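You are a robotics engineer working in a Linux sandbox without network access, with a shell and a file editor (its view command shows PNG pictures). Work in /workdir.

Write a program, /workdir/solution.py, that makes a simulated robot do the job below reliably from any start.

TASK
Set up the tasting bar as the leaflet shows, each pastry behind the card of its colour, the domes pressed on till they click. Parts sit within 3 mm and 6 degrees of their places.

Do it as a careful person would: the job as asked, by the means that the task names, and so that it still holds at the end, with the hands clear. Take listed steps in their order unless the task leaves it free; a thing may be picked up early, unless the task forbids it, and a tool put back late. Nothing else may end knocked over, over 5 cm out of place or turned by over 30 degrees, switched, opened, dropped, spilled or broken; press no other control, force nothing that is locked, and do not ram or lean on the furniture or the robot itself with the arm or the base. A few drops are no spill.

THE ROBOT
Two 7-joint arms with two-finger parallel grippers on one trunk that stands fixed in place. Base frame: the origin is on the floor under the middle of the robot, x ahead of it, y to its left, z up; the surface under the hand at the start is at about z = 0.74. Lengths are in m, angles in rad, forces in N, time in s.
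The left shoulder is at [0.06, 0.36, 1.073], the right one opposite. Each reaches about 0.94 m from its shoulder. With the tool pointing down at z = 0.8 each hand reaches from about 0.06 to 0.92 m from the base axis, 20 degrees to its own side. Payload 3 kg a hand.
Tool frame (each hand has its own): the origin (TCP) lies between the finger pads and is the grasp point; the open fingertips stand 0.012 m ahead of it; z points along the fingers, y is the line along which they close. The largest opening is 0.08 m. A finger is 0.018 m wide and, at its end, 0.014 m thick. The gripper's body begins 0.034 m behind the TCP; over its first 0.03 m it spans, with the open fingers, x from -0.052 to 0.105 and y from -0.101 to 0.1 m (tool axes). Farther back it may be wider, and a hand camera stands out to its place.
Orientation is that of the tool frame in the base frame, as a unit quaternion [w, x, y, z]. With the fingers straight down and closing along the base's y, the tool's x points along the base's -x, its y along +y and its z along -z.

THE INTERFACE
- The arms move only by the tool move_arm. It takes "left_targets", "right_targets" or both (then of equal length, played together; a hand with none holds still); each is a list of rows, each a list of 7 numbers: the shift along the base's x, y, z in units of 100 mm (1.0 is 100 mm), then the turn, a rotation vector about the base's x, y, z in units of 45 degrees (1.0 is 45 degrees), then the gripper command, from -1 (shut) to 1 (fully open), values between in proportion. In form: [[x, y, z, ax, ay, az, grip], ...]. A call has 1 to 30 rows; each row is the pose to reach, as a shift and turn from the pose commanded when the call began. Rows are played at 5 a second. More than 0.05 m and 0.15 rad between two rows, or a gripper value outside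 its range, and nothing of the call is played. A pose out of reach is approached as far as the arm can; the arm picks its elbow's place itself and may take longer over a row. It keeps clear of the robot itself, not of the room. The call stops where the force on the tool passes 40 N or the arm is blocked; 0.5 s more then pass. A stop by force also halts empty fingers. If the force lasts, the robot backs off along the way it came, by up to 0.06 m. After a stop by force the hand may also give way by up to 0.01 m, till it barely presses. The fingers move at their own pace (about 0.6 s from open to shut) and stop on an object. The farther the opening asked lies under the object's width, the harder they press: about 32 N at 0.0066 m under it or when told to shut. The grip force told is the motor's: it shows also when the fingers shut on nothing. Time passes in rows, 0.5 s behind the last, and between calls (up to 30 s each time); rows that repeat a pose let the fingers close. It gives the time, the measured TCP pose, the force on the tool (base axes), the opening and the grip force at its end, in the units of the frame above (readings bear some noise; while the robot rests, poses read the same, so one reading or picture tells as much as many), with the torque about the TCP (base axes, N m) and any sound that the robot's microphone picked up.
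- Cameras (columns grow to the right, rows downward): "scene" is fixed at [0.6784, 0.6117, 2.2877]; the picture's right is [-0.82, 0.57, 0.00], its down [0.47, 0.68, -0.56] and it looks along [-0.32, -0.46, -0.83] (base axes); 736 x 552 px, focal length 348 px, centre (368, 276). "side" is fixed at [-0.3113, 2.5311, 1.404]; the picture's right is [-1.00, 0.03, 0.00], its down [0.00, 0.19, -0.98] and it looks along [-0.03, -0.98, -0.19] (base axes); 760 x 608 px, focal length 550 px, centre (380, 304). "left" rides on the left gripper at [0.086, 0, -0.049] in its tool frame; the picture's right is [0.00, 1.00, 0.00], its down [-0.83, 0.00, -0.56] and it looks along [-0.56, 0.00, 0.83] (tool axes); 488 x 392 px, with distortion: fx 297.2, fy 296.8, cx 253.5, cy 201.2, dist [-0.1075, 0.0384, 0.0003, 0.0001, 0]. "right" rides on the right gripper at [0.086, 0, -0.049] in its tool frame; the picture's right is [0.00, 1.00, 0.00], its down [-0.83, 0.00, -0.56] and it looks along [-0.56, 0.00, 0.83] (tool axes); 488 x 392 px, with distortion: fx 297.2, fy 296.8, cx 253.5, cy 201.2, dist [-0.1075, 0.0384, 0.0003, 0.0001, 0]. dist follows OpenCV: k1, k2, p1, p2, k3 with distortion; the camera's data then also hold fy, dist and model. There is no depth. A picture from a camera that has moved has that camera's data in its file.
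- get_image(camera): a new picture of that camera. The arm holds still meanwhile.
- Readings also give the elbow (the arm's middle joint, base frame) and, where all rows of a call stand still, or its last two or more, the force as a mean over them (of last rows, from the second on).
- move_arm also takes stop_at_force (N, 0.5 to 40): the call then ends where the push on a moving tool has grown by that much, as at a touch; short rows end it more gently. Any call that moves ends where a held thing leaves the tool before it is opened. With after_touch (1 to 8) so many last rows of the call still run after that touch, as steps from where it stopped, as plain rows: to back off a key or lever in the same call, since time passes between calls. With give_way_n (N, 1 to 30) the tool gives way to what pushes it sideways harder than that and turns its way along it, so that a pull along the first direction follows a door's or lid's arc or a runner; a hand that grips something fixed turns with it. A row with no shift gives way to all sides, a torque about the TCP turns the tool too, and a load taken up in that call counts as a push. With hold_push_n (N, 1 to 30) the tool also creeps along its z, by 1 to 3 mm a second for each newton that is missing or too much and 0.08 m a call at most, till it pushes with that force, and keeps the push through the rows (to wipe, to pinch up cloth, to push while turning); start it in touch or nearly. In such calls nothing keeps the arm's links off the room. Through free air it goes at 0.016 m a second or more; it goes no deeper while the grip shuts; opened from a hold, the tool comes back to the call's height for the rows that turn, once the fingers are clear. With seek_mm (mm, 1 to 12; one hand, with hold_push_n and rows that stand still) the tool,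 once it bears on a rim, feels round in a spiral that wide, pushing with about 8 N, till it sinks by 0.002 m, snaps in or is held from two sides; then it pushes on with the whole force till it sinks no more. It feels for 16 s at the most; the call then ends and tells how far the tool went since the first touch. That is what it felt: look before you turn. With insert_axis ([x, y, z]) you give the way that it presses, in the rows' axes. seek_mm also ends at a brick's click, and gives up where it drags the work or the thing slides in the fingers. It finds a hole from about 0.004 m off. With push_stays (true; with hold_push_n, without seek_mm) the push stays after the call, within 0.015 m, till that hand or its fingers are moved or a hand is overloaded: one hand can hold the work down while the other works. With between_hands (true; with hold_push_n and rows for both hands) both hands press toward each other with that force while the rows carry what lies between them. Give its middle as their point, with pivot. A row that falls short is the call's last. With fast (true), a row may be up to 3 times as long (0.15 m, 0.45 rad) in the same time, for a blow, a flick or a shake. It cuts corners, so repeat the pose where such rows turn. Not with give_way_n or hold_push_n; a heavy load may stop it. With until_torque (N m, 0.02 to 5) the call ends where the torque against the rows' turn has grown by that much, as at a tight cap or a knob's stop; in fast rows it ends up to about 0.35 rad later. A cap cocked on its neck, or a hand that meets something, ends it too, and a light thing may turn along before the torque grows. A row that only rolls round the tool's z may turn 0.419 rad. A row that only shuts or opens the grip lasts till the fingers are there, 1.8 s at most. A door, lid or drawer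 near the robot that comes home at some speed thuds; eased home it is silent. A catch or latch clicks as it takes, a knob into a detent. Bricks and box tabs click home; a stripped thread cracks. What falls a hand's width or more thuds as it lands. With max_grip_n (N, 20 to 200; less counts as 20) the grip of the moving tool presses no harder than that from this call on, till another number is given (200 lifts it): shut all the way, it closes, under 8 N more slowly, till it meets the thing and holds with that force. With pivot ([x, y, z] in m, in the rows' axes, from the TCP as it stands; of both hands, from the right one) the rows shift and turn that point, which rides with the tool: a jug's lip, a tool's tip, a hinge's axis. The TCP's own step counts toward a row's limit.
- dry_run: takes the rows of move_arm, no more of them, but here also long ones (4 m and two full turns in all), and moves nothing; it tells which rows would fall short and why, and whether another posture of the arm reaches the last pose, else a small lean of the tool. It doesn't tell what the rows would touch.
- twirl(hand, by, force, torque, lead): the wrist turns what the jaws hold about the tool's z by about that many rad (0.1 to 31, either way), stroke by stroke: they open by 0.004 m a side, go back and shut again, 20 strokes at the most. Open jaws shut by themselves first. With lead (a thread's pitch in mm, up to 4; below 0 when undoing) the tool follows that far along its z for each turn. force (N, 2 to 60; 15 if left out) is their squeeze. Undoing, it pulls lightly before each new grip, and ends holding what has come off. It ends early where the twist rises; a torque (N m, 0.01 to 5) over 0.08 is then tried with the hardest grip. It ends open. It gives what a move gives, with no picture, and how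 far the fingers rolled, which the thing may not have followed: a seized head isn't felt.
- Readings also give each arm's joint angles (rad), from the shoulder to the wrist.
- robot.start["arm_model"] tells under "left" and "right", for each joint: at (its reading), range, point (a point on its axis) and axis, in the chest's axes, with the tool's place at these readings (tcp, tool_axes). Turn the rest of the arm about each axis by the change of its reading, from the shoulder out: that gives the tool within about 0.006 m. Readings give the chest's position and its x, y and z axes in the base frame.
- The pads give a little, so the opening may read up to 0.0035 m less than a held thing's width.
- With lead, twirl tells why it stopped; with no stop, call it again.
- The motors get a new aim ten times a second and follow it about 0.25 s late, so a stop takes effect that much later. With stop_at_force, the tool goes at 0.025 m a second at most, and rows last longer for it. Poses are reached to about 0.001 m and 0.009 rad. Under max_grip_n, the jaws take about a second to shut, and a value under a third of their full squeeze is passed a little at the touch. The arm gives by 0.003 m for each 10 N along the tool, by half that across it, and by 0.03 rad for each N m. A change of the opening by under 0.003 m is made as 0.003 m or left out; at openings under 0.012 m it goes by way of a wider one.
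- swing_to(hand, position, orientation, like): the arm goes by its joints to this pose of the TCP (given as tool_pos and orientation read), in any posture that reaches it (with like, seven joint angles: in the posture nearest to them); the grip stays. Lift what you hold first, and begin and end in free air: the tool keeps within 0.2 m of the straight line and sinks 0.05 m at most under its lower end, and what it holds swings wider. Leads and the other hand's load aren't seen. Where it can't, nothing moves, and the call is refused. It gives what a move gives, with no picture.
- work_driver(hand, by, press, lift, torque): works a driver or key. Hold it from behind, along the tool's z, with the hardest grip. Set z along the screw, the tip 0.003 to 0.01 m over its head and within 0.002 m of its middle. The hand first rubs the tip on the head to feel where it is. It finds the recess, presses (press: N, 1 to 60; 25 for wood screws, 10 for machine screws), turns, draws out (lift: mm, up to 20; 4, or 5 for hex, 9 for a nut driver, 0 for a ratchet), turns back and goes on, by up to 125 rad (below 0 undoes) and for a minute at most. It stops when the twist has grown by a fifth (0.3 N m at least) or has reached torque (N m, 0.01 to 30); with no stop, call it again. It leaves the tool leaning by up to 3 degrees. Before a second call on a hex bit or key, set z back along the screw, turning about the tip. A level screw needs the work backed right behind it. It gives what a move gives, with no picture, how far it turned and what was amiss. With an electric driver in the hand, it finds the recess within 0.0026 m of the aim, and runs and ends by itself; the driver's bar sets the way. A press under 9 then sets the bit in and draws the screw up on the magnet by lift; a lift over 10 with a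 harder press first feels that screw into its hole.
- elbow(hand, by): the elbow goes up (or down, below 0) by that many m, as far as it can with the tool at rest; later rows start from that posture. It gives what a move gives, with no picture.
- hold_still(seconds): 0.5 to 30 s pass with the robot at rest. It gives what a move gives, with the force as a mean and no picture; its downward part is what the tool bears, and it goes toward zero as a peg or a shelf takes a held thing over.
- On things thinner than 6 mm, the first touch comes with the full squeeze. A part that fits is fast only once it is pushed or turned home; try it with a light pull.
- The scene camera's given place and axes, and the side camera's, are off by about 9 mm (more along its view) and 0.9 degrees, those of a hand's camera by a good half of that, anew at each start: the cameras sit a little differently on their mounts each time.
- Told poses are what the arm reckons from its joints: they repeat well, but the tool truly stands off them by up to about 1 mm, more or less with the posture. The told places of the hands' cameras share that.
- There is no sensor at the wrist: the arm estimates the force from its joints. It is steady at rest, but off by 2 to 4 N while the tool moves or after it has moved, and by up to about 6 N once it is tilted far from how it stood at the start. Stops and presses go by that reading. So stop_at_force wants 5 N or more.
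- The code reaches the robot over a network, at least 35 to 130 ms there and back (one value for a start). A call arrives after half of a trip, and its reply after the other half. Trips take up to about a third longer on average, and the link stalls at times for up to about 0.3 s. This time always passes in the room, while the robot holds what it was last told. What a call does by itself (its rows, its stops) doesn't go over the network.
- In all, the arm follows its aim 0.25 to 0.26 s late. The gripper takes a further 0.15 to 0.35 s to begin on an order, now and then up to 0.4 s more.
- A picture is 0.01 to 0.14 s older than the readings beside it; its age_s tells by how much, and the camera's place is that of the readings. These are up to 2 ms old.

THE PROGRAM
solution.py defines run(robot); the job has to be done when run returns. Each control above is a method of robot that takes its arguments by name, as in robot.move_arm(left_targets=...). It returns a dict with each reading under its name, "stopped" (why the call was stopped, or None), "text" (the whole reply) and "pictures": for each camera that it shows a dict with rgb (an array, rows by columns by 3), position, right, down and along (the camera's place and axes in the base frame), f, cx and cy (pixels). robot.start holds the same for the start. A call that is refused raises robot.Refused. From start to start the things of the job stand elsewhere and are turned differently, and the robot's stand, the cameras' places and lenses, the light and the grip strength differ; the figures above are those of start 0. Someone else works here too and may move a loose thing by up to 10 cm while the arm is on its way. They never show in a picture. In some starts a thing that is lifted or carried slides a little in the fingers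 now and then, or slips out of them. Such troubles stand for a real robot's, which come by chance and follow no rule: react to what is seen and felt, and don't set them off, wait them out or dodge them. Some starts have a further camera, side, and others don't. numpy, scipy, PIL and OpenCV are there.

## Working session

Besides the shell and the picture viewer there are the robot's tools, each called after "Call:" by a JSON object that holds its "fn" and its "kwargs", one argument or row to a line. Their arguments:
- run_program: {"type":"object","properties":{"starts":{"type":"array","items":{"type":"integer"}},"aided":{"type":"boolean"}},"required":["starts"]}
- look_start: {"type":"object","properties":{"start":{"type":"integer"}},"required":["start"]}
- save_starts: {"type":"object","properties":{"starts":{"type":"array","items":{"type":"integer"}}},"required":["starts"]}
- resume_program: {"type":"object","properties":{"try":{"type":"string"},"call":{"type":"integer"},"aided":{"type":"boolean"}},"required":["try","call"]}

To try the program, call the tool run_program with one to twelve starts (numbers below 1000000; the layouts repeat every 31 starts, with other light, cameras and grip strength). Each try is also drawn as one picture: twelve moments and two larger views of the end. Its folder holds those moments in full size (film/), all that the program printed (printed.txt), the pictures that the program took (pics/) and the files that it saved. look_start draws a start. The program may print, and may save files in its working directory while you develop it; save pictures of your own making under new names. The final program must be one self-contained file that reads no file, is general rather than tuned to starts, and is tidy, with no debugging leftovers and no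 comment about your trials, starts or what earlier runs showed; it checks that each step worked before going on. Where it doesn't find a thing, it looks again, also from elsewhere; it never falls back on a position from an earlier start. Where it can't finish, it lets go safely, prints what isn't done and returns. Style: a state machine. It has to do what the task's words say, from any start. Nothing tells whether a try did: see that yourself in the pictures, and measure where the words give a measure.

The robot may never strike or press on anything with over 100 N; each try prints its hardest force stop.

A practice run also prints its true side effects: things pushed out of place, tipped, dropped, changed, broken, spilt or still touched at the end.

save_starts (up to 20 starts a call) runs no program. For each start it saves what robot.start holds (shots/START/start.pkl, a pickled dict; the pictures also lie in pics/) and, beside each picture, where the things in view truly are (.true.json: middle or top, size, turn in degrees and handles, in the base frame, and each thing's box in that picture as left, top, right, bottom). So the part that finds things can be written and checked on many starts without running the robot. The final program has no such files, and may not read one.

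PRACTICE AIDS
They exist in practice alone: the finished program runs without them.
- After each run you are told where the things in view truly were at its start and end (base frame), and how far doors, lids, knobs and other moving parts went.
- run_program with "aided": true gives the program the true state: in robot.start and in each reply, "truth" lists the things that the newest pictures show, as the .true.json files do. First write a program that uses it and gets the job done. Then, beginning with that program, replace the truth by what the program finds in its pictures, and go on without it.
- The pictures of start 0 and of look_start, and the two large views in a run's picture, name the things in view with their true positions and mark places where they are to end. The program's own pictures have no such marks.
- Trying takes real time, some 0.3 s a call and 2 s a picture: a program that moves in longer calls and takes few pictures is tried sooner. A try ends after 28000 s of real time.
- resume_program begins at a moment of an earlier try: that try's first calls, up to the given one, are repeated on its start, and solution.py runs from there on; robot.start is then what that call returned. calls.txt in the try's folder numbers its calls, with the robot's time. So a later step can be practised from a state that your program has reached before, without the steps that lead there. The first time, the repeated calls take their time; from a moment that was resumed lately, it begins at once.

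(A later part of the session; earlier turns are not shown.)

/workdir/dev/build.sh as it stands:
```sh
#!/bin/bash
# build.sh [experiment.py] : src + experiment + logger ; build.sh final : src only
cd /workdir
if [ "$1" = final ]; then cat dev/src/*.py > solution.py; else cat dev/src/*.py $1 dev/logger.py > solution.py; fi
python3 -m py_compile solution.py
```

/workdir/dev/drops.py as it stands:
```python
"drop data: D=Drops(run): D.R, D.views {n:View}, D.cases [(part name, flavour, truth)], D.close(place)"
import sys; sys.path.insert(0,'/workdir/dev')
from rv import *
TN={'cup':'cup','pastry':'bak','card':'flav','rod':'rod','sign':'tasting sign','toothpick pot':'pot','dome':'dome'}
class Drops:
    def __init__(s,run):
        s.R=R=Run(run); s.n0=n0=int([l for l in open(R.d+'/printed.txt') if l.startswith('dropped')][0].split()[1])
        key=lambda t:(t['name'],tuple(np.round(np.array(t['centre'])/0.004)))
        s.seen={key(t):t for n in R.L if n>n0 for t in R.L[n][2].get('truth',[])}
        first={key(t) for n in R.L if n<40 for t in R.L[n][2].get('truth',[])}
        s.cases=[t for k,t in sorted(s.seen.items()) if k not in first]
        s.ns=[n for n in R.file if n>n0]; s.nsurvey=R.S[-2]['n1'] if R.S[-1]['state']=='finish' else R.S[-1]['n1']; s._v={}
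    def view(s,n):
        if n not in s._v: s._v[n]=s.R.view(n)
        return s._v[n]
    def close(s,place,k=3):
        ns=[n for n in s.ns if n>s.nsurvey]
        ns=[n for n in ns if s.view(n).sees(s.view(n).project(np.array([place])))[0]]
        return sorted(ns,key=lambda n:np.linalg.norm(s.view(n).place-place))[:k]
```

```bash
cd /workdir; cat dev/src/30_scene.py
```

```text
# ---------------------------------------------------------------- where everything is

Holder = namedtuple('Holder', 'kind row_length half height')
HOLDERS = (Holder(Pastry, 0.18, (0.135, 0.036), 0.009), Holder(Card, 0.24, (0.165, 0.016), 0.023), Holder(Rod, 0.07, (0.057, 0.018), 0.025))
LEAST_MERIT, SURE_SHARE = 0.3, 0.7
SEAT_TOLERANCE = 0.004
LEDGES = corners((-0.186, 0.186), (-0.046, 0.046), [BOARD_TOP])
LEVEL = 5 * DEG         # a part that leans more than this is not standing


class Scene:
    """What is known about the things on the table."""

    def __init__(self):
        self.board = self.leaflet = None
        self.holders = {}
        self.seats = list_seats()
        self.parts = ([Sign(), Pot()] + [Cup() for _ in WELL_X] + [Pastry(flavour) for flavour in FLAVOURS]
                      + [Dome() for _ in WELL_X] + [Rod() for _ in HOLE_X] + [Card(flavour) for flavour in FLAVOURS])
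        self.trodden = []       # places where things have stood, which are surely on the table
        self.mistaken = []      # (part, its middle) where the hand did not find it

    # ---- the board

    def move_board(self, frame):
        self.board = frame
        for part in self.parts:
            if part.seat:
                self.put(part, part.seat, part.offset)

    def put(self, part, seat, offset):
        part.seat, part.frame, part.offset = seat, self.board @ seat.frame, offset

    def is_filled(self, seat):
        return any(part.seat is seat for part in self.parts)

    def is_covered(self, seat):
        return any(seat in part.seat.needs for part in self.parts if part.seat)

    def below(self, part):
        """The seats that such a part is put on top of."""
        return {seat for own in self.seats if own.takes(part) for need in own.needs for seat in (need, *need.needs)}

    def open_seats(self):
        return [seat for seat in self.seats if not self.is_filled(seat) and all(map(self.is_filled, seat.needs))]

    def on_board(self, place):
        return bool(np.all(np.abs(self.board.local(place)[:2]) < BOARD_HALF))

    def measure_board(self, view, board, seat, load):
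        """Fits the board to one view, most exactly at this seat; the load's solids hide a part of it."""
        view = view.without([*load, *self.part_solids()])
        return fit_body([view], board_outline, board, (0.002, 0.002, 0, 0, 0, 0.004), about=board @ seat.frame)

    def centre_on_cup(self, view, board, seat):
        """The board shifted so that this seat lies in the middle of its cup, which has some play in its well."""
        nominal = upright(board((*seat.frame.origin[:2], Cup.seated_at)))
        fit = fit_body([view], Cup.rim_outline, nominal, (0.001, 0.001, 0, 0, 0, 0), (6, 3, 2))
        shift = fit.frame.origin - nominal.origin
        return Frame(shift) @ board if fit.share > 0.45 and fit.count > 25 and np.linalg.norm(shift) < 0.0025 else board

    def find_in_seat(self, view, board, part, seat):
        """The fit of a part in its seat, and how far it is off the middle; for a pastry, off the middle of its cup."""
        fit = self.measure(part, [view], board @ seat.frame)
        if isinstance(part, Pastry):
            board = self.centre_on_cup(view.without(part.solids(fit.frame)), board, seat)
        return fit, fit.frame.origin - board(seat.frame.origin)

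    def find_board_again(self, views):
        views = [view.without(self.part_solids()) for view in views]
        guesses = [self.board] + [like(found, self.board) for found in [spot_board(views)] if found]
        fits = [fit_body(views, board_outline, guess, (0.01, 0.01, 0, 0, 0, 0.05), (6, 3, 2)) for guess in guesses]
        self.move_board(max(fits, key=lambda fit: fit.count).frame)

    # ---- what is in the way

    def furniture(self):
        """The board, the leaflet with its stand, and the tray, rack and stand that the parts are laid out in."""
        solids = [Solid(self.board, BOARD_HALF, 0.0, 0.0, BOARD_TOP), *self.holders.values()] if self.board else []
        if self.leaflet:
            sheet = self.leaflet.moved((0, 0, 0.004, -LEAFLET_LEAN, 0, 0)).moved((0, 0.05, 0, 0, 0, 0))
            solids.append(Solid(sheet, (LEAFLET_HALF, 0.05), 0.002, 0.0, LEAFLET_LENGTH))
        return solids

    def part_solids(self, but=None):
        return [solid for part in self.parts if part.frame and part is not but for solid in part.solids(part.frame)]

    def solids(self, but=None):
        return self.furniture() + self.part_solids(but)

    def lacking(self, parts):
        """The scene as it would be without these parts."""
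        scene = copy.copy(self)
        scene.parts = [part for part in self.parts if part not in parts]
        return scene

    def note_holders(self):
        """Infers each holder from the ends of the row of parts that stand in it."""
        for holder in HOLDERS:
            places = [part.frame.origin for part in self.parts if isinstance(part, holder.kind) and part.frame
                      and not part.is_askew and abs(part.frame.origin[2] - TABLE_Z - part.stands_at) < 0.001]
            for a, b in itertools.combinations(places, 2):
                if abs(apart(a, b) - holder.row_length) < 0.008 and holder not in self.holders:
                    frame = upright((*(a + b)[:2] / 2, TABLE_Z), math.atan2(b[1] - a[1], b[0] - a[0]))
                    self.holders[holder] = Solid(frame, holder.half, 0.0, 0.0, holder.height)

    def fallback_spots(self, part):
        """Where the part can be put back: where it is now, or elsewhere on the table."""
        home = [Spot(part.frame, part.sunk * is_sunk(part.frame))]
        others = self.free_spots(part, part.rests_near(part.frame)[0], 3)[:6]
        return others + home if part.is_askew or self.on_board(part.frame.origin) else home + others

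    def free_spots(self, part, rest, count=8):
        """Spots for this rest on the table, among the places where things have stood, as far from all else as can be.

        A small part may also go on a corner of the board, where a leaning hand has room below it.
        """
        hull = cv2.convexHull(np.array(self.trodden, np.float32)[:, :2].copy())
        grid = np.array([p for p in corners(np.arange(*WORK_X, 0.02), np.arange(*WORK_Y, 0.02), [TABLE_Z])
                         if cv2.pointPolygonTest(hull, (p[0], p[1]), False) > 0 and apart(p, (0, 0)) < 0.75])
        size, others = max(part.extent(rest)[:2]), self.part_solids(but=part)
        room = np.min([solid.distance(grid + 0.008 * UP) for solid in self.furniture() + others], axis=0) - size
        places = []
        while len(places) < count and room.max() > 0.035:
            best = grid[np.argmax(room)]
            places.append((Frame(best), 100 * max(0.0, 0.13 - room.max())))
            room[np.linalg.norm(grid - best, axis=1) < 0.07] = 0.0
        places += [(self.board @ Frame(ledge), 8.0) for ledge in LEDGES
                   if size < 0.026 and all(solid.distance(self.board(ledge + 0.01 * UP)) > size for solid in others)]
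        yaws = np.arange(4) * 90 * DEG if rest.turn in (TOP_AHEAD, FACE_UP) else np.arange(4 if part.yaw_step else 1) * 45 * DEG
        return [Spot(place @ upright((0, 0, 0), yaw) @ part.resting(rest), cost=cost) for place, cost in places for yaw in yaws]

    # ---- finding parts

    def clear_of(self, view, part, frame):
        """The view without the other things that stand between the camera and a part at this frame."""
        points = np.unique(np.vstack([solid.hull for solid in part.solids(frame)]), axis=0)
        rays = points[:, None] + unit(view.place - points)[:, None] * np.arange(0, 0.12, 0.006)[:, None]
        low, high = rays.min(axis=(0, 1)), rays.max(axis=(0, 1))
        others = self.lacking([other for other in self.parts if isinstance(other, Dome) or other.seat in self.below(part)])
        gaps = {solid: solid.distance(rays) for solid in others.solids(but=part)
                if np.all(solid.bounds[0] < high) and np.all(solid.bounds[1] > low)}
        return view.without([solid for solid, gap in gaps.items() if np.any(gap[gap[:, 0] > 0.002] < 0)])

    def measure(self, part, views, frame, reaches=(8, 4, 2), may_turn=True, rise=0.0, lean=0.0):
        """Fits a part near this frame to the nearest views that show it, with this slack in height and lean."""
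        line = frame(corners(np.array([0, -0.7, 0.7]) * part.half[0], [0], [0.6 * part.height]))
        near = sorted((view for view in views if view.inside(view.project(line)).any()),
                      key=lambda view: np.linalg.norm(view.place - line[0]))
        near = [self.clear_of(view, part, frame) for view in near[:4]]
        if not near:
            return Fit(frame, 0.0, 0, 0)
        slack = (0.01, 0.01, rise, lean, lean, may_turn * (10 * DEG if frame.tilt > 45 * DEG else part.yaw_step))
        shape = part.sunk_outline if is_sunk(frame) else part.lying_outline if frame.tilt > 45 * DEG else part.outline
        fit = fit_body(near, shape, frame, slack, reaches, Frame(part.middle(frame)))
        starts = [fit.frame @ Frame((shift, 0, 0)) for shift in part.probes if fit.share > LEAST_MERIT]
        return max([fit] + [fit_body(near, shape, start, slack, (3, 2), Frame(part.middle(start))) for start in starts],
                   key=lambda fit: fit.count)

    def could_stand(self, part, frame):
        """Whether the part could be at this frame: not inside the board, and clear of the other known things."""
        if self.on_board(part.middle(frame)) and part.middle(frame)[2] < TABLE_Z + BOARD_TOP:
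            return False
        if is_sunk(frame) and self.furniture()[0].distance(frame.origin) < 0 and not any(
                apart(self.board(seat.frame.origin), frame.origin) < 0.012 for seat in self.seats):
            return False
        others = self.lacking([other for other in self.parts if other.seat in self.below(part)]).part_solids(but=part)
        if self.leaflet:
            others.append(Solid(self.leaflet.moved((0, 0.2, 0, 0, 0, 0)), (LEAFLET_HALF, 0.2), 0.0, 0.0, 1.0))
        return all(solid.distance(part.middle(frame)) > min(0.6 * part.radius + 0.002, 0.4 * part.height) for solid in others)

    def touches_others(self, part, frame):
        shell = load_balls(part, frame)
        return any(np.min(solid.distance(shell[:, :3]) - shell[:, 3]) < 0.002 for solid in self.solids(but=part))

    def is_borne(self, part, frame):
        """Whether a part at this frame reaches down to the table or touches something else."""
        height = part.lowest(frame) - TABLE_Z
        return -0.006 < height and (height < 0.005 or self.touches_others(part, frame))

    def candidates(self, part, views, level, window=None):
        """Where such parts may stand on this level: (merit, frame), best first."""
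        spotted = [(score, frame) for score, frame in spot(views, part.patches(), level, window, 0.002, part.yaw_step, 0.15, 24)
                   if self.could_stand(part, frame) and (window or self.on_board(frame.origin) == (level > TABLE_Z + 0.012))]
        found = []
        for score, frame in spotted[:8]:
            fit = self.measure(part, views, frame)
            if fit.count > 12:
                trust = 1.0 if window else self.trust(part, views, frame)
                found.append((fit.share * math.sqrt(score) * trust, like(fit.frame, FACING_ROBOT)))
        return sorted(found, key=lambda entry: -entry[0])

    def measure_fallen(self, part, views, frame):
        """Fits a part that rests about at this frame, either way up; flat, unless it fits clearly better leaning on something."""
        def doubt(found):
            is_flat, depth = abs(part.lowest(found) - part.lowest(frame)) < 1e-5, TABLE_Z - 0.001 - part.lowest(found)
            return 0.0 if is_flat else (0.08 if self.touches_others(part, found) else 0.2) + 40 * max(0.0, depth)

        def best_fit(start):
            middle = Frame(part.height / 2 * UP)
            props = [Frame(0.01 * UP) @ start @ middle.moved((0, 0, 0, lean, 0, 0)) @ middle.inverse() for lean in part.leans]
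            hub = Frame(start(part.hub * part.height * UP))
            spun = [upright(hub.origin, spin) @ hub.inverse() @ start for spin in part.spins if start.tilt > 90 * DEG]
            fits = [self.measure(part, views, guess, (12, 6, 3, 2)) for guess in [start] + spun]
            fits += [self.measure(part, views, guess, (16, 12, 8, 4, 2), True, 0.01, 15 * DEG) for guess in [start] + props]
            return max((fit._replace(share=fit.share - doubt(fit.frame)) for fit in fits), key=lambda fit: fit.share)

        ways_up = [best_fit(frame)]
        if len(part.rests) > 1 and ways_up[0].share > LEAST_MERIT:
            ways_up.append(best_fit(part.turned_over(ways_up[0].frame)))
        return max(ways_up, key=lambda fit: fit.share + mark_evidence(views, part.mark, fit.frame))

    def fallen_candidates(self, part, views):
        """Where such parts may lie or lean: (merit, frame)."""
        def bare(level):
            return [view.without(solid for solid in others if solid.bounds[1][2] > level + 0.013) for view in views]

        found, others = [], self.part_solids()
        for rest, level in itertools.product([rest for rest in part.rests if rest.grips], TABLE_Z + np.array([0, 0.02, BOARD_TOP, 0.052])):
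            yaw_step = part.yaw_step or (rest.turn == TOP_AHEAD) * 6 * DEG
            for _, place in spot(bare(level), part.resting_patches(rest), level, None, 0.003, yaw_step, 0.2, 5):
                frame, share, *_ = self.measure_fallen(part, views, place @ part.resting(rest))
                if share > 0.35 and self.is_borne(part, frame) and self.could_stand(part, frame):
                    fill = colour_fill(bare(part.lowest(frame) + 0.003), part, frame)
                    found.append((share * min(1.0, share / SURE_SHARE) * fill * self.trust(part, views, frame), frame))
        return found

    def trust(self, part, views, frame):
        """From 0 to 1: how little speaks against a part at this frame, far from where it was known to be."""
        place = part.middle(frame)
        doubts = sum(math.exp(-np.sum((old - place) ** 2) / 0.012 ** 2) for other, old in self.mistaken if str(other) == str(part))
        return on_table(views, upright((*place[:2], TABLE_Z))) * min(1.0, 1 + mark_evidence(views, part.mark, frame)) * 0.9 ** (doubts ** 2)

    def is_hidden(self, part, view):
        """Whether too little of a fallen part shows in this view to tell anything."""
        return part.is_askew and self.measure(part, [view], part.frame, (2,)).seen < 40

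    def find_near(self, part, views, frame, reach):
        """The frame of the part if it stands within reach of this frame and on its level, else None."""
        fit = self.measure(part, views, frame)
        is_there = fit.count > 25 and apart(fit.frame.origin, frame.origin) < 0.005
        if is_there and fit.share > SURE_SHARE:
            return fit.frame
        if frame.tilt > LEVEL:
            fit = self.measure(part, views, frame, (20, 12, 6, 3, 2))
            return fit.frame if fit.share > 0.35 and fit.count > 20 and apart(fit.frame.origin, frame.origin) < reach else None
        found = self.candidates(part, views, frame.origin[2], (frame.origin, reach + part.radius + max(part.half) + 0.02))
        found = [(merit / (1 + apart(at.origin, frame.origin) / 0.05), at) for merit, at in found + [(is_there * fit.share ** 2, fit.frame)]
                 if merit > LEAST_MERIT and apart(at.origin, frame.origin) < reach]
        return like(max(found, key=lambda entry: entry[0])[1], frame) if found else None

    def review(self, views):
        """Measures the known parts again and forgets those that are not there any more."""
        for part in self.parts:
            if part.seat and not self.is_covered(part.seat):
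                fit = self.measure(part, views, part.frame, (4, 2))
                if seat_evidence(views, part, fit) < 0.25 or apart(fit.frame.origin, part.frame.origin) > 2 * SEAT_TOLERANCE:
                    part.seat = part.frame = None
            elif part.frame and not part.seat:
                part.frame = self.find_near(part, views, part.frame, 0.015)

    def find_missing(self, views, everywhere, least_merit=LEAST_MERIT):
        """Looks for every part whose place isn't known: where such parts are laid out, or on every level."""
        for _, group in itertools.groupby([part for part in self.parts if not part.frame], key=str):
            group = list(group)
            first = group[0]
            heights = {first.stands_at: 1.0}
            if everywhere:
                heights = dict.fromkeys([0.0, BOARD_TOP, first.seated_at + first.sunk] + [first.seated_at] * (first.name != 'dome'), 0.9) | heights
            found = [(merit * weight, frame) for height, weight in heights.items()
                     for merit, frame in self.candidates(first, views, TABLE_Z + height)]
            if everywhere:
                found += [(0.8 * merit, frame) for merit, frame in self.fallen_candidates(first, views)]
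            for merit, frame in sorted(found, key=lambda entry: -entry[0]):
                if group and merit > least_merit and self.could_stand(group[0], frame):
                    self.note_found(group.pop(0), frame)
        self.note_holders()

    def note_found(self, part, frame):
        part.frame = frame = upright(frame.origin, frame.yaw) if frame.tilt < LEVEL else frame
        part.is_askew = frame.tilt > LEVEL or is_sunk(frame) and self.on_board(frame.origin)
        self.trodden.append(part.middle(frame))
        for seat in self.open_seats():
            offset = frame.origin - self.board(seat.frame.origin)
            is_down = frame.tilt < LEVEL and abs(offset[2]) < 0.35 * part.sunk
            if seat.takes(part) and is_down and apart(offset, (0, 0)) < SEAT_TOLERANCE + part.play:
                self.put(part, seat, offset)


FACING_ROBOT = upright((0, 0, 0), -90 * DEG)


def is_sunk(frame):
    """Whether a part at this frame stands in a holder or in the board rather than on a level."""
    height = frame.origin[2] - TABLE_Z
    return frame.tilt < LEVEL and height > 0.006 and abs(height - BOARD_TOP) > 0.001


def colour_shares(views, part, frame):
    """The share of a part at this frame that shows its colour, in each of the nearest views that have enough of it."""
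    hull = part.solids(frame)[-1].hull
    if is_sunk(frame):
        hull = np.maximum(hull, (-math.inf, -math.inf, frame.origin[2] + part.sunk))
    points, shares = np.vstack([hull.mean(axis=0) + scale * (hull - hull.mean(axis=0)) for scale in (0.3, 0.6, 0.8)]), []
    for view in sorted(views, key=lambda view: np.linalg.norm(view.place - frame.origin)):
        pixels = view.project(points)
        seen = view.sees(pixels)
        if seen.mean() > 0.4 and len(shares) < 5:
            shares.append(sample(part.has_colour(view).astype(np.float32), pixels[seen]).mean())
    return shares


def colour_fill(views, part, frame):
    """From 0 to 1: how well the part's colour fills this frame; 0 if it is seen only once."""
    shares = colour_shares(views, part, frame)
    return float(np.clip(2 * np.mean(shares) - 0.8, 0, 1)) if len(shares) > 1 else 0.0


def seat_evidence(views, part, fit):
    """From 0 to 1: how surely a part is in its seat. A card's outline also fits the empty slot, so its colour counts too."""
    return math.sqrt(fit.share * np.mean(colour_shares(views, part, fit.frame) or [0.0])) if isinstance(part, Card) else fit.share


def mark_evidence(views, mark, frame):
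    """How clearly the views show the mark of a part at this frame; below zero if they show that it isn't there."""
    votes, weights = 0.0, 1e-9
    for view in views if mark else ():
        front = frame.moved((0, 0, 0, 0, 0, math.pi * (frame.local(view.place)[1] > 0)))
        eye, pixels = front.local(view.place), view.project(front(mark.points))
        if view.sees(pixels).all() and (not np.any(mark.normal) or unit(eye) @ mark.normal > 0.25):
            votes += (sample(mark.test(view).astype(np.float32), pixels).mean() - 0.35) / (eye @ eye)
            weights += 1 / (eye @ eye)
    return votes / weights


def on_table(views, frame):
    """From 0 to 1: how surely this place is seen from several sides with wood, not the floor, round it."""
    ring = frame(edge_ring((0, 0, 0), 0.06, 24, LIGHTER)[:, :3])
    votes = [sample(is_wood(view).astype(np.float32), pixels)[view.sees(pixels)]
             for view in views for pixels in [view.project(ring)]]
    sides = sum(len(vote) > 12 for vote in votes)
    return min(1.0, np.concatenate(votes).mean() / 0.65) * (1.0 if sides > 1 else 0.8) if sides else 0.0


def measure_held(view, part, held, least_share):
    """Fits a part in the fingers; it may have slid up or down since it was last seen at `held`.

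    A flat part may also lean or be turned a little; that is believed if more than the least share fits.
    """
    def fit(down):
        slack = (0.0003 if down else 0.0007, 0.0003, 0.0015 if down else 0.0, 0, DEG + 0.2 * part.yaw_step, 0.1 * part.yaw_step)
        return fit_body([view], part.held_outline, Frame(-down * UP) @ before, slack, (4, 2) if down else (7, 4, 2), about=level)

    before, level = view.tool @ held, upright(view.tool.origin, tool_pose(view.tool, 0.0)[3])
    stayed = fit(0.0)
    slid = max((fit(0.003 * steps) for steps in (-2, -1, 1, 2, 3, 4, 5, 6, 7, 8)), key=lambda fit: fit.share)
    if slid.share > max(0.6, stayed.share + 0.2) and slid.count > 20:
        return slid._replace(frame=Frame((slid.frame.origin - before.origin) * UP) @ before)
    return stayed if part.yaw_step and stayed.share > least_share else stayed._replace(frame=before)
```

```bash
cd /workdir; cat dev/src/35_reach.py dev/src/40_plan.py
```

```text
# ---------------------------------------------------------------- reach and clearance

FINGERTIP, FINGER_HALF = 0.0124, 0.009
UPPER_ARM, FOREARM, FOREARM_KINK = 0.3266, 0.3928, 12 * DEG
WRIST_BACK, WRIST_ASIDE, WRIST_RADIUS, WRIST_SWAY = 0.2104, 0.088, 0.056, 0.028


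def balls(x, y, z, radius):
    """Balls (x, y, z, radius) that fill the shell of a box."""
    lines = [np.linspace(low + radius, high - radius, max(1, math.ceil((high - low - 2 * radius) / (1.7 * radius)) + 1))
             if high - low > 2 * radius else np.array([(low + high) / 2]) for low, high in (x, y, z)]
    centres = corners(*lines)
    shell = np.any((centres == centres.min(axis=0)) | (centres == centres.max(axis=0)), axis=1)
    return np.c_[centres[shell], np.full(shell.sum(), radius)]


HAND = np.vstack([
    balls((-0.024, 0.024), (-0.106, 0.106), (-0.056, -0.031), 0.0125),
    balls((-0.034, 0.034), (-0.106, 0.106), (-0.12, -0.052), 0.034),
    balls((-0.058, -0.028), (-0.019, 0.019), (-0.088, -0.039), 0.012),
    balls((0.069, 0.112), (-0.02, 0.02), (-0.088, -0.043), 0.011),
    balls((0.03, 0.09), (-0.02, 0.02), (-0.11, -0.07), 0.02),
    balls((-0.075, 0.075), (-0.075, 0.075), (-0.15, -0.1), 0.025),
    balls((-0.048, 0.048), (-0.048, 0.048), (-0.3, -0.12), 0.048)])


def fingers(opening):
    inner = opening / 2
    finger = np.vstack([balls((-FINGER_HALF, FINGER_HALF), (inner, inner + 0.014), (-0.006, FINGERTIP), 0.0035),
                        balls((-0.01, 0.01), (inner + 0.004, inner + 0.02), (-0.02, -0.004), 0.008),
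                        balls((-0.011, 0.011), (inner + 0.006, inner + 0.028), (-0.04, -0.016), 0.011)])
    return np.vstack([finger, finger * [1, -1, 1, 1]])


def load_balls(part, held):
    """Balls round a part that sits at the frame `held` in the tool."""
    x, y = np.add(part.half, part.radius)
    shell = balls((-x, x), (-y, y), (0, part.height), 0.008)
    shell = shell[np.hypot(shell[:, 0], shell[:, 1]) < max(x, y) + (0.0 if part.radius else 1.0)]
    return np.c_[held(shell[:, :3]), shell[:, 3]]


def forearm_angle(length):
    """Between the forearm and the line from the wrist to the shoulder, which is this long."""
    return np.arccos(np.clip((FOREARM ** 2 + length ** 2 - UPPER_ARM ** 2) / (2 * FOREARM * length), -1, 1)) + FOREARM_KINK


def wrists(arm, poses):
    """Where the wrist is at each pose if the elbow is up."""
    back = -tool_axes(poses)[:, :, 2]
    wrist = on_axis = poses[:, :3] + WRIST_BACK * back
    for _ in range(2):
        line = unit(arm.shoulder - wrist)
        angle = forearm_angle(np.linalg.norm(arm.shoulder - wrist, axis=1))[:, None]
        forearm = line * np.cos(angle) + unit(UP - line * line[:, 2:]) * np.sin(angle)
        wrist = on_axis + WRIST_ASIDE * unit(forearm - back * np.sum(forearm * back, axis=1)[:, None])
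    return wrist


def ease(arm, poses):
    """How far each pose stays from the arm's limits: 1 or more is easy, 0 or less can't be held."""
    line = wrists(arm, poses) - arm.shoulder
    length, azimuth = np.linalg.norm(line, axis=1), np.arctan2(line[:, 1], line[:, 0])
    forearm_slope = forearm_angle(length) - np.arcsin(line[:, 2] / length)
    along = tool_axes(poses)[:, :, 2]
    tool_slope = np.arctan2(-along[:, 2], along[:, 0] * np.cos(azimuth) + along[:, 1] * np.sin(azimuth))
    roll = arm.side * (poses[:, 3] - azimuth)
    return np.min([(0.7165 - length) / 0.02, (length - 0.25) / 0.05, (tool_slope - forearm_slope - 5 * DEG) / (15 * DEG),
                   (roll - arm.yaw_range[0] - 8 * DEG) / (15 * DEG), (arm.yaw_range[1] - 8 * DEG - roll) / (15 * DEG)], axis=0)


def clearance(poses, body, solids, arm=None):
    """The gap, up to 25 mm, between the balls of a body at each pose and the solids or the table.

    With an arm, its wrist and the near end of its forearm count too.
    """
    centres = poses[:, None, :3] + np.einsum('nij,kj->nki', tool_axes(poses), body[:, :3])
    radii = body[:, 3]
    if arm:
        wrist = wrists(arm, poses)[:, None]
        inward = unit(arm.shoulder - wrist)
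        sway = np.cross(UP, inward) * np.array([-WRIST_SWAY, WRIST_SWAY])[:, None]
        centres = np.hstack([centres, wrist + sway, wrist + inward * np.array([0.07, 0.14])[:, None]])
        radii = np.r_[radii, [WRIST_RADIUS] * 4]
    radii = np.broadcast_to(radii, centres.shape[:2])
    bottoms = centres[..., 2] - radii
    gaps = np.minimum(bottoms - TABLE_Z, 0.025)
    span = (centres - radii[..., None]).min(axis=(0, 1)), (centres + radii[..., None]).max(axis=(0, 1))
    for solid in solids:
        low, high = solid.bounds[0] - 0.025, solid.bounds[1] + 0.025
        if np.any(low > span[1]) or np.any(high < span[0]):
            continue
        near = ((bottoms < high[2]) & (centres[..., 0] + radii > low[0]) & (centres[..., 0] - radii < high[0])
                & (centres[..., 1] + radii > low[1]) & (centres[..., 1] - radii < high[1]))
        gaps[near] = np.minimum(gaps[near], solid.distance(centres[near]) - radii[near])
    return gaps.min(axis=1)


def find_route(arm, start, goal, solids, body):
    """Waypoints from start to goal: up, across at the lowest height that is clear, and down. None if there are none."""
    def pulled_in(pose, pitch_share):
        inward = unit((arm.shoulder - pose[:3]) * [1, 1, 0])
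        distance = apart(pose, arm.shoulder)
        return np.r_[pose[:3] + (distance - np.clip(distance, 0.5, 0.66)) * inward, pose[3], pose[4:] * pitch_share]

    def is_clear(waypoints, margin):
        poses = np.array(spaced(waypoints, 0.015, 0.12))
        return ease(arm, poses).min() > least_ease and clearance(poses, body, solids, arm).min() > margin

    ends = np.array([start, goal])
    least_ease = min(0.0, ease(arm, ends).min() - 0.1)
    start_gap, goal_gap = np.minimum(clearance(ends, body, solids, arm) - 0.003, 0.002)
    for lift in (0.0, 0.015, 0.03, 0.05, 0.07, 0.09, 0.12, 0.15, 0.19, 0.24, 0.3):
        a, b = (raised(end, max(0.0, ends[:, 2].min() + lift - end[2])) for end in ends)
        if not (is_clear([start, a], start_gap) and is_clear([b, goal], goal_gap)):
            break
        for way in ([a, b], [a, raised(b, a[2] - b[2]), b], [a, pulled_in(a, 1), pulled_in(b, 1), b],
                    [a, pulled_in(a, 0), pulled_in(b, 0), b]):
            if is_clear(way, 0.014):
                return way + [goal]
    return None


# ---------------------------------------------------------------- choosing a hand and a grip

EASY_PITCH, MOST_PITCH, MOST_ROLL = 48 * DEG, 74 * DEG, 25 * DEG
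LOOK_HEIGHT = 0.06

Hold = namedtuple('Hold', 'cost grip frame')        # frame: the part in the tool's axes
Stance = namedtuple('Stance', 'cost pose flipped')
Plan = namedtuple('Plan', 'cost arm part seat hold pick place')


def holds(part, rests):
    """The ways to take the part from these rests: each grip with each pitch of the tool, the cheapest first."""
    found = []
    for rest, grip, pitch in ((rest, grip, pitch * DEG) for rest in rests for grip in rest.grips for pitch in grip.pitches):
        height = grip.tips + FINGERTIP * math.cos(pitch) + FINGER_HALF * abs(math.sin(pitch))
        tool = tool_frame(pose_at(turn(grip.yaw * UP) @ (-grip.shift, 0, height), grip.yaw, pitch))
        found.append(Hold(grip.cost + abs(pitch) / (10 * DEG), grip, tool.inverse() @ part.resting(rest)))
    return sorted(found, key=lambda hold: hold.cost)


def stances(arm, part, held, frame, openings, solids, leeway=0.0):
    """The tool poses that have the held part at this frame, in any turn that looks alike, with a cost for tight ones.

    The fingers need room at each of the openings; with some leeway they may be tried where they might touch something.
    """
    spins = np.arange(0, 360, 180 if part.yaw_step else 10) * DEG
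    axes = frame.axes @ Rotation.from_rotvec(np.outer(spins, UP)).as_matrix() @ held.axes.T
    points_down = (axes[:, 2, 2] < -math.cos(MOST_PITCH)) & (np.abs(axes[:, 2, 1]) < math.sin(MOST_ROLL))
    axes, spins = axes[points_down], spins[points_down]
    if not len(spins):
        return []
    poses = np.c_[frame.origin - axes @ held.origin, Rotation.from_matrix(axes @ TOOL_DOWN).as_euler('ZYX')]
    poses = np.vstack([poses + [0, 0, 0, turns * 2 * math.pi, 0, 0] for turns in (-1, 0, 1)])
    eases = np.minimum(ease(arm, poses), ease(arm, raised(poses, LOOK_HEIGHT)))
    poses, flipped, eases = poses[eases > 0], np.tile(spins > 0, 3)[eases > 0], eases[eases > 0]
    if not len(poses):
        return []
    hand_gap = np.min([clearance(raised(poses, z), HAND, solids, arm) for z in (0.0, LOOK_HEIGHT)], axis=0)
    hand_gap = np.minimum(hand_gap, clearance(poses, HAND, part.solids(frame)) + 0.006)
    jaws = np.vstack([fingers(opening) for opening in openings])
    finger_gap = np.min([clearance(raised(poses, z), jaws, solids) for z in (0.0, 0.015, 0.03)], axis=0)
    toward_other_arm = np.maximum(0.22 - poses[:, 0] - arm.side * poses[:, 1], 0)
    costs = (6 * np.clip(1 - hand_gap / 0.02, 0, 1) ** 2 + 6 * np.clip(1 - finger_gap / 0.008, 0, 2) ** 2 + 30 * toward_other_arm
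             + 3 * np.clip(1 - eases, 0, 1) ** 2 + (np.abs(poses[:, 5]) + np.maximum(np.abs(poses[:, 4]) - EASY_PITCH, 0)) / (5 * DEG))
    usable = (hand_gap > 0.001) & (finger_gap > 0.0008 - leeway)
    return [Stance(*entry) for entry in zip(costs[usable], poses[usable], flipped[usable])]


def release_opening(grip):
    return grip.width + 0.009


def pick_stances(arm, part, hold, solids):
    return stances(arm, part, hold.frame, part.frame, (hold.grip.opening, hold.grip.width), solids, 0.003 * part.is_askew)


def place_stances(arm, part, held, grip, frame, solids):
    return stances(arm, part, held, frame, [release_opening(grip)], solids)


def travel_cost(a, b):
    return 2 * apart(a, b) + 0.5 * abs(a[3] - b[3])


def make_plans(scene, arms, jobs, failed):
    """Yields ways to do one of the jobs, each a part and its seat; the cheapest first. The parts are alike and rest alike.

    Ways that resemble one of the failed plans cost more.
    """
    def setback(arm, part, pose):
        return 3 * sum(old.arm is arm and old.part is part and np.linalg.norm(old.pick[3:] - pose[3:]) < 25 * DEG for old in failed)

    plans = []
    solids = {part: scene.solids(but=part) for part, _ in jobs}
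    first = jobs[0][0]
    for hold in holds(first, first.rests_near(first.frame)):
        plans.sort(key=lambda plan: plan.cost)
        while plans and plans[0].cost < hold.cost + 1.5:
            yield plans.pop(0)
        for arm in arms:
            now, picks, places = arm.pose, {}, {}
            for part, seat in jobs:
                if part not in picks:
                    picks[part] = [pick._replace(cost=pick.cost + setback(arm, part, pick.pose))
                                   for pick in pick_stances(arm, part, hold, solids[part])]
                if picks[part] and seat not in places:
                    places[seat] = place_stances(arm, part, hold.frame, hold.grip, seat.release_frame(scene.board), solids[part])
                pairs = [Plan(hold.cost + seat.cost + pick.cost + place.cost + part.flip_cost * (pick.flipped != place.flipped)
                              + travel_cost(now, pick.pose) + travel_cost(pick.pose, place.pose),
                              arm, part, seat, hold, pick.pose, place.pose)
                         for pick in picks[part] for place in places[seat]]
                plans += sorted(pairs, key=lambda plan: plan.cost)[:3]
    yield from sorted(plans, key=lambda plan: plan.cost)


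def hand_body(opening, part=None, held=None):
    return np.vstack([HAND, fingers(opening)] + ([load_balls(part, held)] if held else []))


def has_way_in(scene, plan):
    """Whether the hand finds a clear way to the part."""
    return bool(find_route(plan.arm, plan.arm.pose, raised(plan.pick, LOOK_HEIGHT), scene.solids(), hand_body(plan.hold.grip.opening)))


def has_way_on(scene, plan):
    """Whether the hand finds a clear way with the part to its seat."""
    return bool(find_route(plan.arm, raised(plan.pick, 0.03), raised(plan.place, LOOK_HEIGHT), scene.solids(but=plan.part),
                           hand_body(plan.hold.grip.width, plan.part, plan.hold.frame)))


def best_plan(scene, arms, jobs, failed):
    plans = itertools.islice(make_plans(scene, arms, jobs, failed), 40) if jobs else ()
    return next((plan for plan in plans if has_way_in(scene, plan) and has_way_on(scene, plan)), None)


def shifting_plan(scene, arms, parts, failed):
    """A plan that sets one of the parts down upright, or else so that a further move brings it nearer to that."""
    def jobs_for(scene, part, rest):
        if rest.turn == UPRIGHT and not part.stands_free:
            return [(part, seat) for seat in scene.open_seats() if seat.takes(part)]
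        return [(part, spot) for spot in scene.free_spots(part, rest)]

    def leads_on(part, spot, rests):
        moved = copy.copy(part)
        moved.frame = spot.frame
        after = scene.lacking([part])
        after.parts.append(moved)
        return any(best_plan(after, arms, jobs_for(after, moved, rest), []) for rest in rests)

    for part in parts:
        for step, rest in enumerate(part.rests[:max(map(part.rests.index, part.rests_near(part.frame))) + 1]):
            jobs = jobs_for(scene, part, rest)
            plan = best_plan(scene, arms, jobs, failed)
            if plan and step:
                plan = best_plan(scene, arms, [job for job in jobs if leads_on(*job, part.rests[:step])], failed)
            if plan:
                return plan
    return None


def next_plan(scene, arms, jobs, failed):
    """A plan that brings one of the jobs on; parts that have fallen come first."""
    fallen = list(dict.fromkeys(part for part, _ in jobs if part.is_askew))
    return shifting_plan(scene, arms, fallen, failed) or best_plan(scene, arms, [job for job in jobs if job[0] not in fallen], failed)


def clearing_plan(scene, arms, jobs, movable, failed):
    """A plan that sets aside a part which is in the way of the jobs, or else brings a job's own part nearer."""
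    wanted = [part for part, _ in jobs]
    near = sorted((part for part in movable if part not in wanted),
                  key=lambda part: min(apart(part.frame.origin, other.frame.origin) for other in wanted) - part.height)[:4]
    for size in (1, 2, 3):
        for group in itertools.combinations(near, size):
            plan = next_plan(scene.lacking(group), arms, jobs, failed) and shifting_plan(scene, arms, group, failed)
            if plan:
                return plan
    return shifting_plan(scene, arms, [part for part in movable if part in wanted], failed)


def centring_plan(scene, arms, part):
    """A plan to close the fingers on a pastry in its cup, along the way that it is off the middle."""
    plans = [Plan(hold.cost + stance.cost + travel_cost(arm.pose, stance.pose) + 30 * (tool_axes(stance.pose)[:, 0] @ unit(part.offset)) ** 2,
                  arm, part, part.seat, hold, stance.pose, stance.pose)
             for hold in holds(part, [part.CENTRING]) for arm in arms for stance in pick_stances(arm, part, hold, scene.solids(but=part))]
    return next((plan for plan in sorted(plans, key=lambda plan: plan.cost)[:40] if has_way_in(scene, plan)), None)
```

```bash
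cd /workdir; dev/build.sh final; wc -l solution.py; tail -5 solution.py; grep -n "pickle\|open(\|truth" solution.py | head
```

```text
2262 solution.py
        return State.DONE


def run(robot):
    Job(robot).run()
```

Call:
{"fn": "run_program", "kwargs": {
  "starts": [200,202,207,210]
}}

```text
start 200: the program ran to its end; ended at 1122 s after 786 calls; force stops 0; side effects: none; picture: runs/052_start200/film.png
truly, at the start (base frame, m): tasting board middle [0.642, 0.154, 0.755], turned -91.0 degrees; sample cup middle [0.645, 0.484, 0.75], turned -150.0 degrees; green bakpia pastry middle [0.793, 0.362, 0.756], turned 85.0 degrees; green flavour card middle [0.778, -0.065, 0.768], turned -89.0 degrees; sample cup middle [0.367, 0.223, 0.75], turned 61.0 degrees; yellow bakpia pastry middle [0.803, 0.482, 0.756], turned 85.0 degrees; yellow flavour card middle [0.78, -0.225, 0.768], turned -89.0 degrees; sample cup middle [0.807, 0.603, 0.75], turned -142.0 degrees; purple bakpia pastry middle [0.789, 0.302, 0.756], turned 85.0 degrees; purple flavour card middle [0.776, 0.015, 0.768], turned -89.0 degrees; sample cup middle [0.379, 0.498, 0.75], turned 3.0 degrees; brown bakpia pastry middle [0.798, 0.422, 0.756], turned 85.0 degrees; brown flavour card middle [0.779, -0.145, 0.768], turned -89.0 degrees; sign rod middle [0.778, 0.172, 0.813], turned 90.0 degrees; sign rod middle [0.777, 0.102, 0.813], turned 90.0 degrees; tasting sign middle [0.513, 0.15, 0.762], turned -104.0 degrees
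truly, at the end (base frame, m): tasting board middle [0.642, 0.154, 0.755], turned -91.0 degrees; sample cup middle [0.645, 0.299, 0.772], turned -150.0 degrees; green bakpia pastry middle [0.647, 0.298, 0.779], turned 82.0 degrees; sample cup middle [0.645, 0.221, 0.772], turned 60.0 degrees; yellow bakpia pastry middle [0.645, 0.22, 0.779], turned 84.0 degrees; yellow flavour card middle [0.591, 0.222, 0.776], turned -91.0 degrees; sample cup middle [0.64, 0.065, 0.772], turned -146.0 degrees; purple bakpia pastry middle [0.643, 0.144, 0.779], turned 84.0 degrees; purple flavour card middle [0.591, 0.144, 0.776], turned -91.0 degrees; sample cup middle [0.643, 0.143, 0.772], turned 2.0 degrees; brown bakpia pastry middle [0.641, 0.066, 0.779], turned 84.0 degrees; brown flavour card middle [0.589, 0.066, 0.776], turned -91.0 degrees; sign rod middle [0.699, 0.252, 0.82], turned 88.0 degrees; sign rod middle [0.695, 0.053, 0.82], turned 88.0 degrees; tasting sign middle [0.697, 0.152, 0.893], turned -91.0 degrees; toothpick pot middle [0.638, -0.011, 0.788], turned 3.0 degrees
dome: not where it was

start 202: the program ran to its end; ended at 1401 s after 919 calls; force stops 0; side effects: none; picture: runs/052_start202/film.png
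truly, at the start (base frame, m): tasting board middle [0.686, 0.013, 0.755], turned -91.0 degrees; sample cup middle [0.549, 0.276, 0.75], turned -90.0 degrees; green bakpia pastry middle [0.843, 0.209, 0.756], turned 101.0 degrees; green flavour card middle [0.851, -0.214, 0.768], turned -88.0 degrees; sample cup middle [0.562, 0.398, 0.75], turned -76.0 degrees; yellow bakpia pastry middle [0.821, 0.327, 0.756], turned 101.0 degrees; yellow flavour card middle [0.856, -0.374, 0.768], turned -88.0 degrees; sample cup middle [0.666, 0.303, 0.75], turned 118.0 degrees; purple bakpia pastry middle [0.855, 0.15, 0.756], turned 101.0 degrees; purple flavour card middle [0.848, -0.134, 0.768], turned -88.0 degrees; sample cup middle [0.706, 0.45, 0.75], turned 2.0 degrees; brown bakpia pastry middle [0.832, 0.268, 0.756], turned 101.0 degrees; brown flavour card middle [0.854, -0.294, 0.768], turned -88.0 degrees; sign rod middle [0.834, 0.049, 0.813], turned 82.0 degrees; sign rod middle [0.824, -0.02, 0.813], turned 82.0 degrees; tasting sign middle [0.479, -0.046, 0.762], turned 39.0 degrees
truly, at the end (base frame, m): tasting board middle [0.686, 0.013, 0.755], turned -91.0 degrees; sample cup middle [0.687, 0.08, 0.772], turned -91.0 degrees; green bakpia pastry middle [0.688, 0.158, 0.779], turned 100.0 degrees; green flavour card middle [0.636, 0.158, 0.776], turned -90.0 degrees; sample cup middle [0.686, 0.002, 0.772], turned -76.0 degrees; yellow bakpia pastry middle [0.686, 0.081, 0.779], turned 102.0 degrees; yellow flavour card middle [0.635, 0.08, 0.776], turned -91.0 degrees; sample cup middle [0.688, 0.159, 0.772], turned 117.0 degrees; purple bakpia pastry middle [0.686, 0.002, 0.779], turned 105.0 degrees; purple flavour card middle [0.634, 0.003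, 0.776], turned -91.0 degrees; sample cup middle [0.685, -0.076, 0.772], turned 2.0 degrees; brown bakpia pastry middle [0.683, -0.076, 0.779], turned 103.0 degrees; brown flavour card middle [0.632, -0.076, 0.776], turned -91.0 degrees; sign rod middle [0.742, 0.112, 0.82], turned 80.0 degrees; sign rod middle [0.739, -0.088, 0.82], turned 82.0 degrees; tasting sign middle [0.74, 0.012, 0.893], turned 89.0 degrees
yellow pastry: slipped out
yellow pastry: slipped out
yellow pastry: slipped out
yellow pastry: slipped out

start 207: the program ran to its end; ended at 992 s after 699 calls; force stops 0; side effects: none; picture: runs/052_start207/film.png
truly, at the start (base frame, m): tasting board middle [0.695, 0.012, 0.755], turned -91.0 degrees; sample cup middle [0.482, 0.107, 0.75], turned -39.0 degrees; green bakpia pastry middle [0.854, 0.276, 0.756], turned 91.0 degrees; green flavour card middle [0.83, -0.14, 0.768], turned -90.0 degrees; sample cup middle [0.648, 0.377, 0.75], turned -144.0 degrees; yellow bakpia pastry middle [0.852, 0.396, 0.756], turned 91.0 degrees; yellow flavour card middle [0.83, -0.3, 0.768], turned -90.0 degrees; sample cup middle [0.463, 0.277, 0.75], turned -171.0 degrees; purple bakpia pastry middle [0.855, 0.216, 0.756], turned 91.0 degrees; purple flavour card middle [0.83, -0.06, 0.768], turned -90.0 degrees; sample cup middle [0.644, 0.529, 0.75], turned -73.0 degrees; brown bakpia pastry middle [0.853, 0.336, 0.756], turned 91.0 degrees; brown flavour card middle [0.83, -0.22, 0.768], turned -90.0 degrees; sign rod middle [0.866, 0.124, 0.813], turned 83.0 degrees; sign rod middle [0.857, 0.054, 0.813], turned 83.0 degrees; tasting sign middle [0.562, 0.241, 0.762], turned -90.0 degrees
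truly, at the end (base frame, m): tasting board middle [0.695, 0.012, 0.755], turned -91.0 degrees; sample cup middle [0.697, 0.079, 0.772], turned -39.0 degrees; green bakpia pastry middle [0.699, 0.158, 0.779], turned 90.0 degrees; green flavour card middle [0.646, 0.158, 0.776], turned -91.0 degrees; sample cup middle [0.698, 0.158, 0.772], turned -145.0 degrees; yellow bakpia pastry middle [0.695, 0.078, 0.779], turned 90.0 degrees; yellow flavour card middle [0.645, 0.08, 0.776], turned -91.0 degrees; sample cup middle [0.694, -0.078, 0.772], turned -162.0 degrees; purple bakpia pastry middle [0.696, 0.0, 0.779], turned 89.0 degrees; purple flavour card middle [0.643, 0.003, 0.776], turned -91.0 degrees; sample cup middle [0.695, 0.001, 0.772], turned -75.0 degrees; brown bakpia pastry middle [0.694, -0.078, 0.779], turned 90.0 degrees; brown flavour card middle [0.641, -0.076, 0.776], turned -92.0 degrees; sign rod middle [0.752, 0.111, 0.82], turned 82.0 degrees; sign rod middle [0.748, -0.089, 0.82], turned 81.0 degrees; tasting sign middle [0.75, 0.011, 0.893], turned -91.0 degrees
cup: slipped out

start 210: the program ran to its end; ended at 1005 s after 691 calls; force stops 0; side effects: none; picture: runs/052_start210/film.png
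truly, at the start (base frame, m): tasting board middle [0.609, 0.014, 0.755], turned -91.0 degrees; sample cup middle [0.42, -0.026, 0.75], turned 36.0 degrees; green bakpia pastry middle [0.8, 0.247, 0.756], turned 75.0 degrees; green flavour card middle [0.738, -0.183, 0.768], turned -94.0 degrees; sample cup middle [0.51, 0.311, 0.75], turned 146.0 degrees; yellow bakpia pastry middle [0.83, 0.363, 0.756], turned 75.0 degrees; yellow flavour card middle [0.727, -0.343, 0.768], turned -94.0 degrees; sample cup middle [0.613, 0.281, 0.75], turned 170.0 degrees; purple bakpia pastry middle [0.784, 0.189, 0.756], turned 75.0 degrees; purple flavour card middle [0.743, -0.103, 0.768], turned -94.0 degrees; sample cup middle [0.563, 0.487, 0.75], turned -150.0 degrees; brown bakpia pastry middle [0.815, 0.305, 0.756], turned 75.0 degrees; brown flavour card middle [0.733, -0.263, 0.768], turned -94.0 degrees; sign rod middle [0.804, -0.002, 0.813], turned 93.0 degrees; sign rod middle [0.807, -0.072, 0.813], turned 93.0 degrees; tasting sign middle [0.5, 0.017, 0.762], turned -90.0 degrees
truly, at the end (base frame, m): tasting board middle [0.609, 0.014, 0.755], turned -91.0 degrees; sample cup middle [0.61, 0.003, 0.772], turned 34.0 degrees; green bakpia pastry middle [0.614, 0.158, 0.779], turned 74.0 degrees; green flavour card middle [0.559, 0.16, 0.776], turned -91.0 degrees; sample cup middle [0.611, 0.081, 0.772], turned 146.0 degrees; yellow bakpia pastry middle [0.612, 0.081, 0.779], turned 74.0 degrees; yellow flavour card middle [0.558, 0.082, 0.776], turned -91.0 degrees; sample cup middle [0.613, 0.159, 0.772], turned 168.0 degrees; purple bakpia pastry middle [0.611, 0.003, 0.779], turned 72.0 degrees; purple flavour card middle [0.556, 0.004, 0.776],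 turned -91.0 degrees; sample cup middle [0.607, -0.075, 0.772], turned -150.0 degrees; brown bakpia pastry middle [0.608, -0.075, 0.779], turned 74.0 degrees; brown flavour card middle [0.555, -0.074, 0.776], turned -91.0 degrees; sign rod middle [0.666, 0.113, 0.819], turned 92.0 degrees; sign rod middle [0.662, -0.087, 0.82], turned 92.0 degrees; tasting sign middle [0.664, 0.012, 0.893], turned -91.0 degrees
dome: not where it was
```

```bash
cd /workdir; cp solution.py dev/final_052.py; ls runs/052_start200 runs/052_start200/film; cat tmp/endv.py
```

```text
runs/052_start200:
calls.txt
film
film.png
pics
printed.txt
solution.py

runs/052_start200/film:
00_0s.png
01_41s.png
02_100s.png
03_142s.png
04_202s.png
05_280s.png
06_346s.png
07_479s.png
08_686s.png
09_846s.png
10_989s.png
11_1122s.png
"endv.py RUN.. : top views of the board from the last survey"
import sys; sys.path.insert(0,'/workdir/dev')
from drops import *
ims=[]
for run in sys.argv[1:]:
    R=Run(run); x=[s for s in R.S if s['state']=='survey'][-1]; ns=[n for n in R.file if x['n0']<n<=x['n1']]; b=Frame(*x['board'])
    for pt in ((-.06,0,0),(.12,0,0)):
        v=min((R.view(n) for n in ns),key=lambda v:np.linalg.norm(v.project(b(pt))-(244,170))); ims.append(bgr(v))
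show(ims[0::2]+ims[1::2],len(sys.argv)-1,0.85)
```

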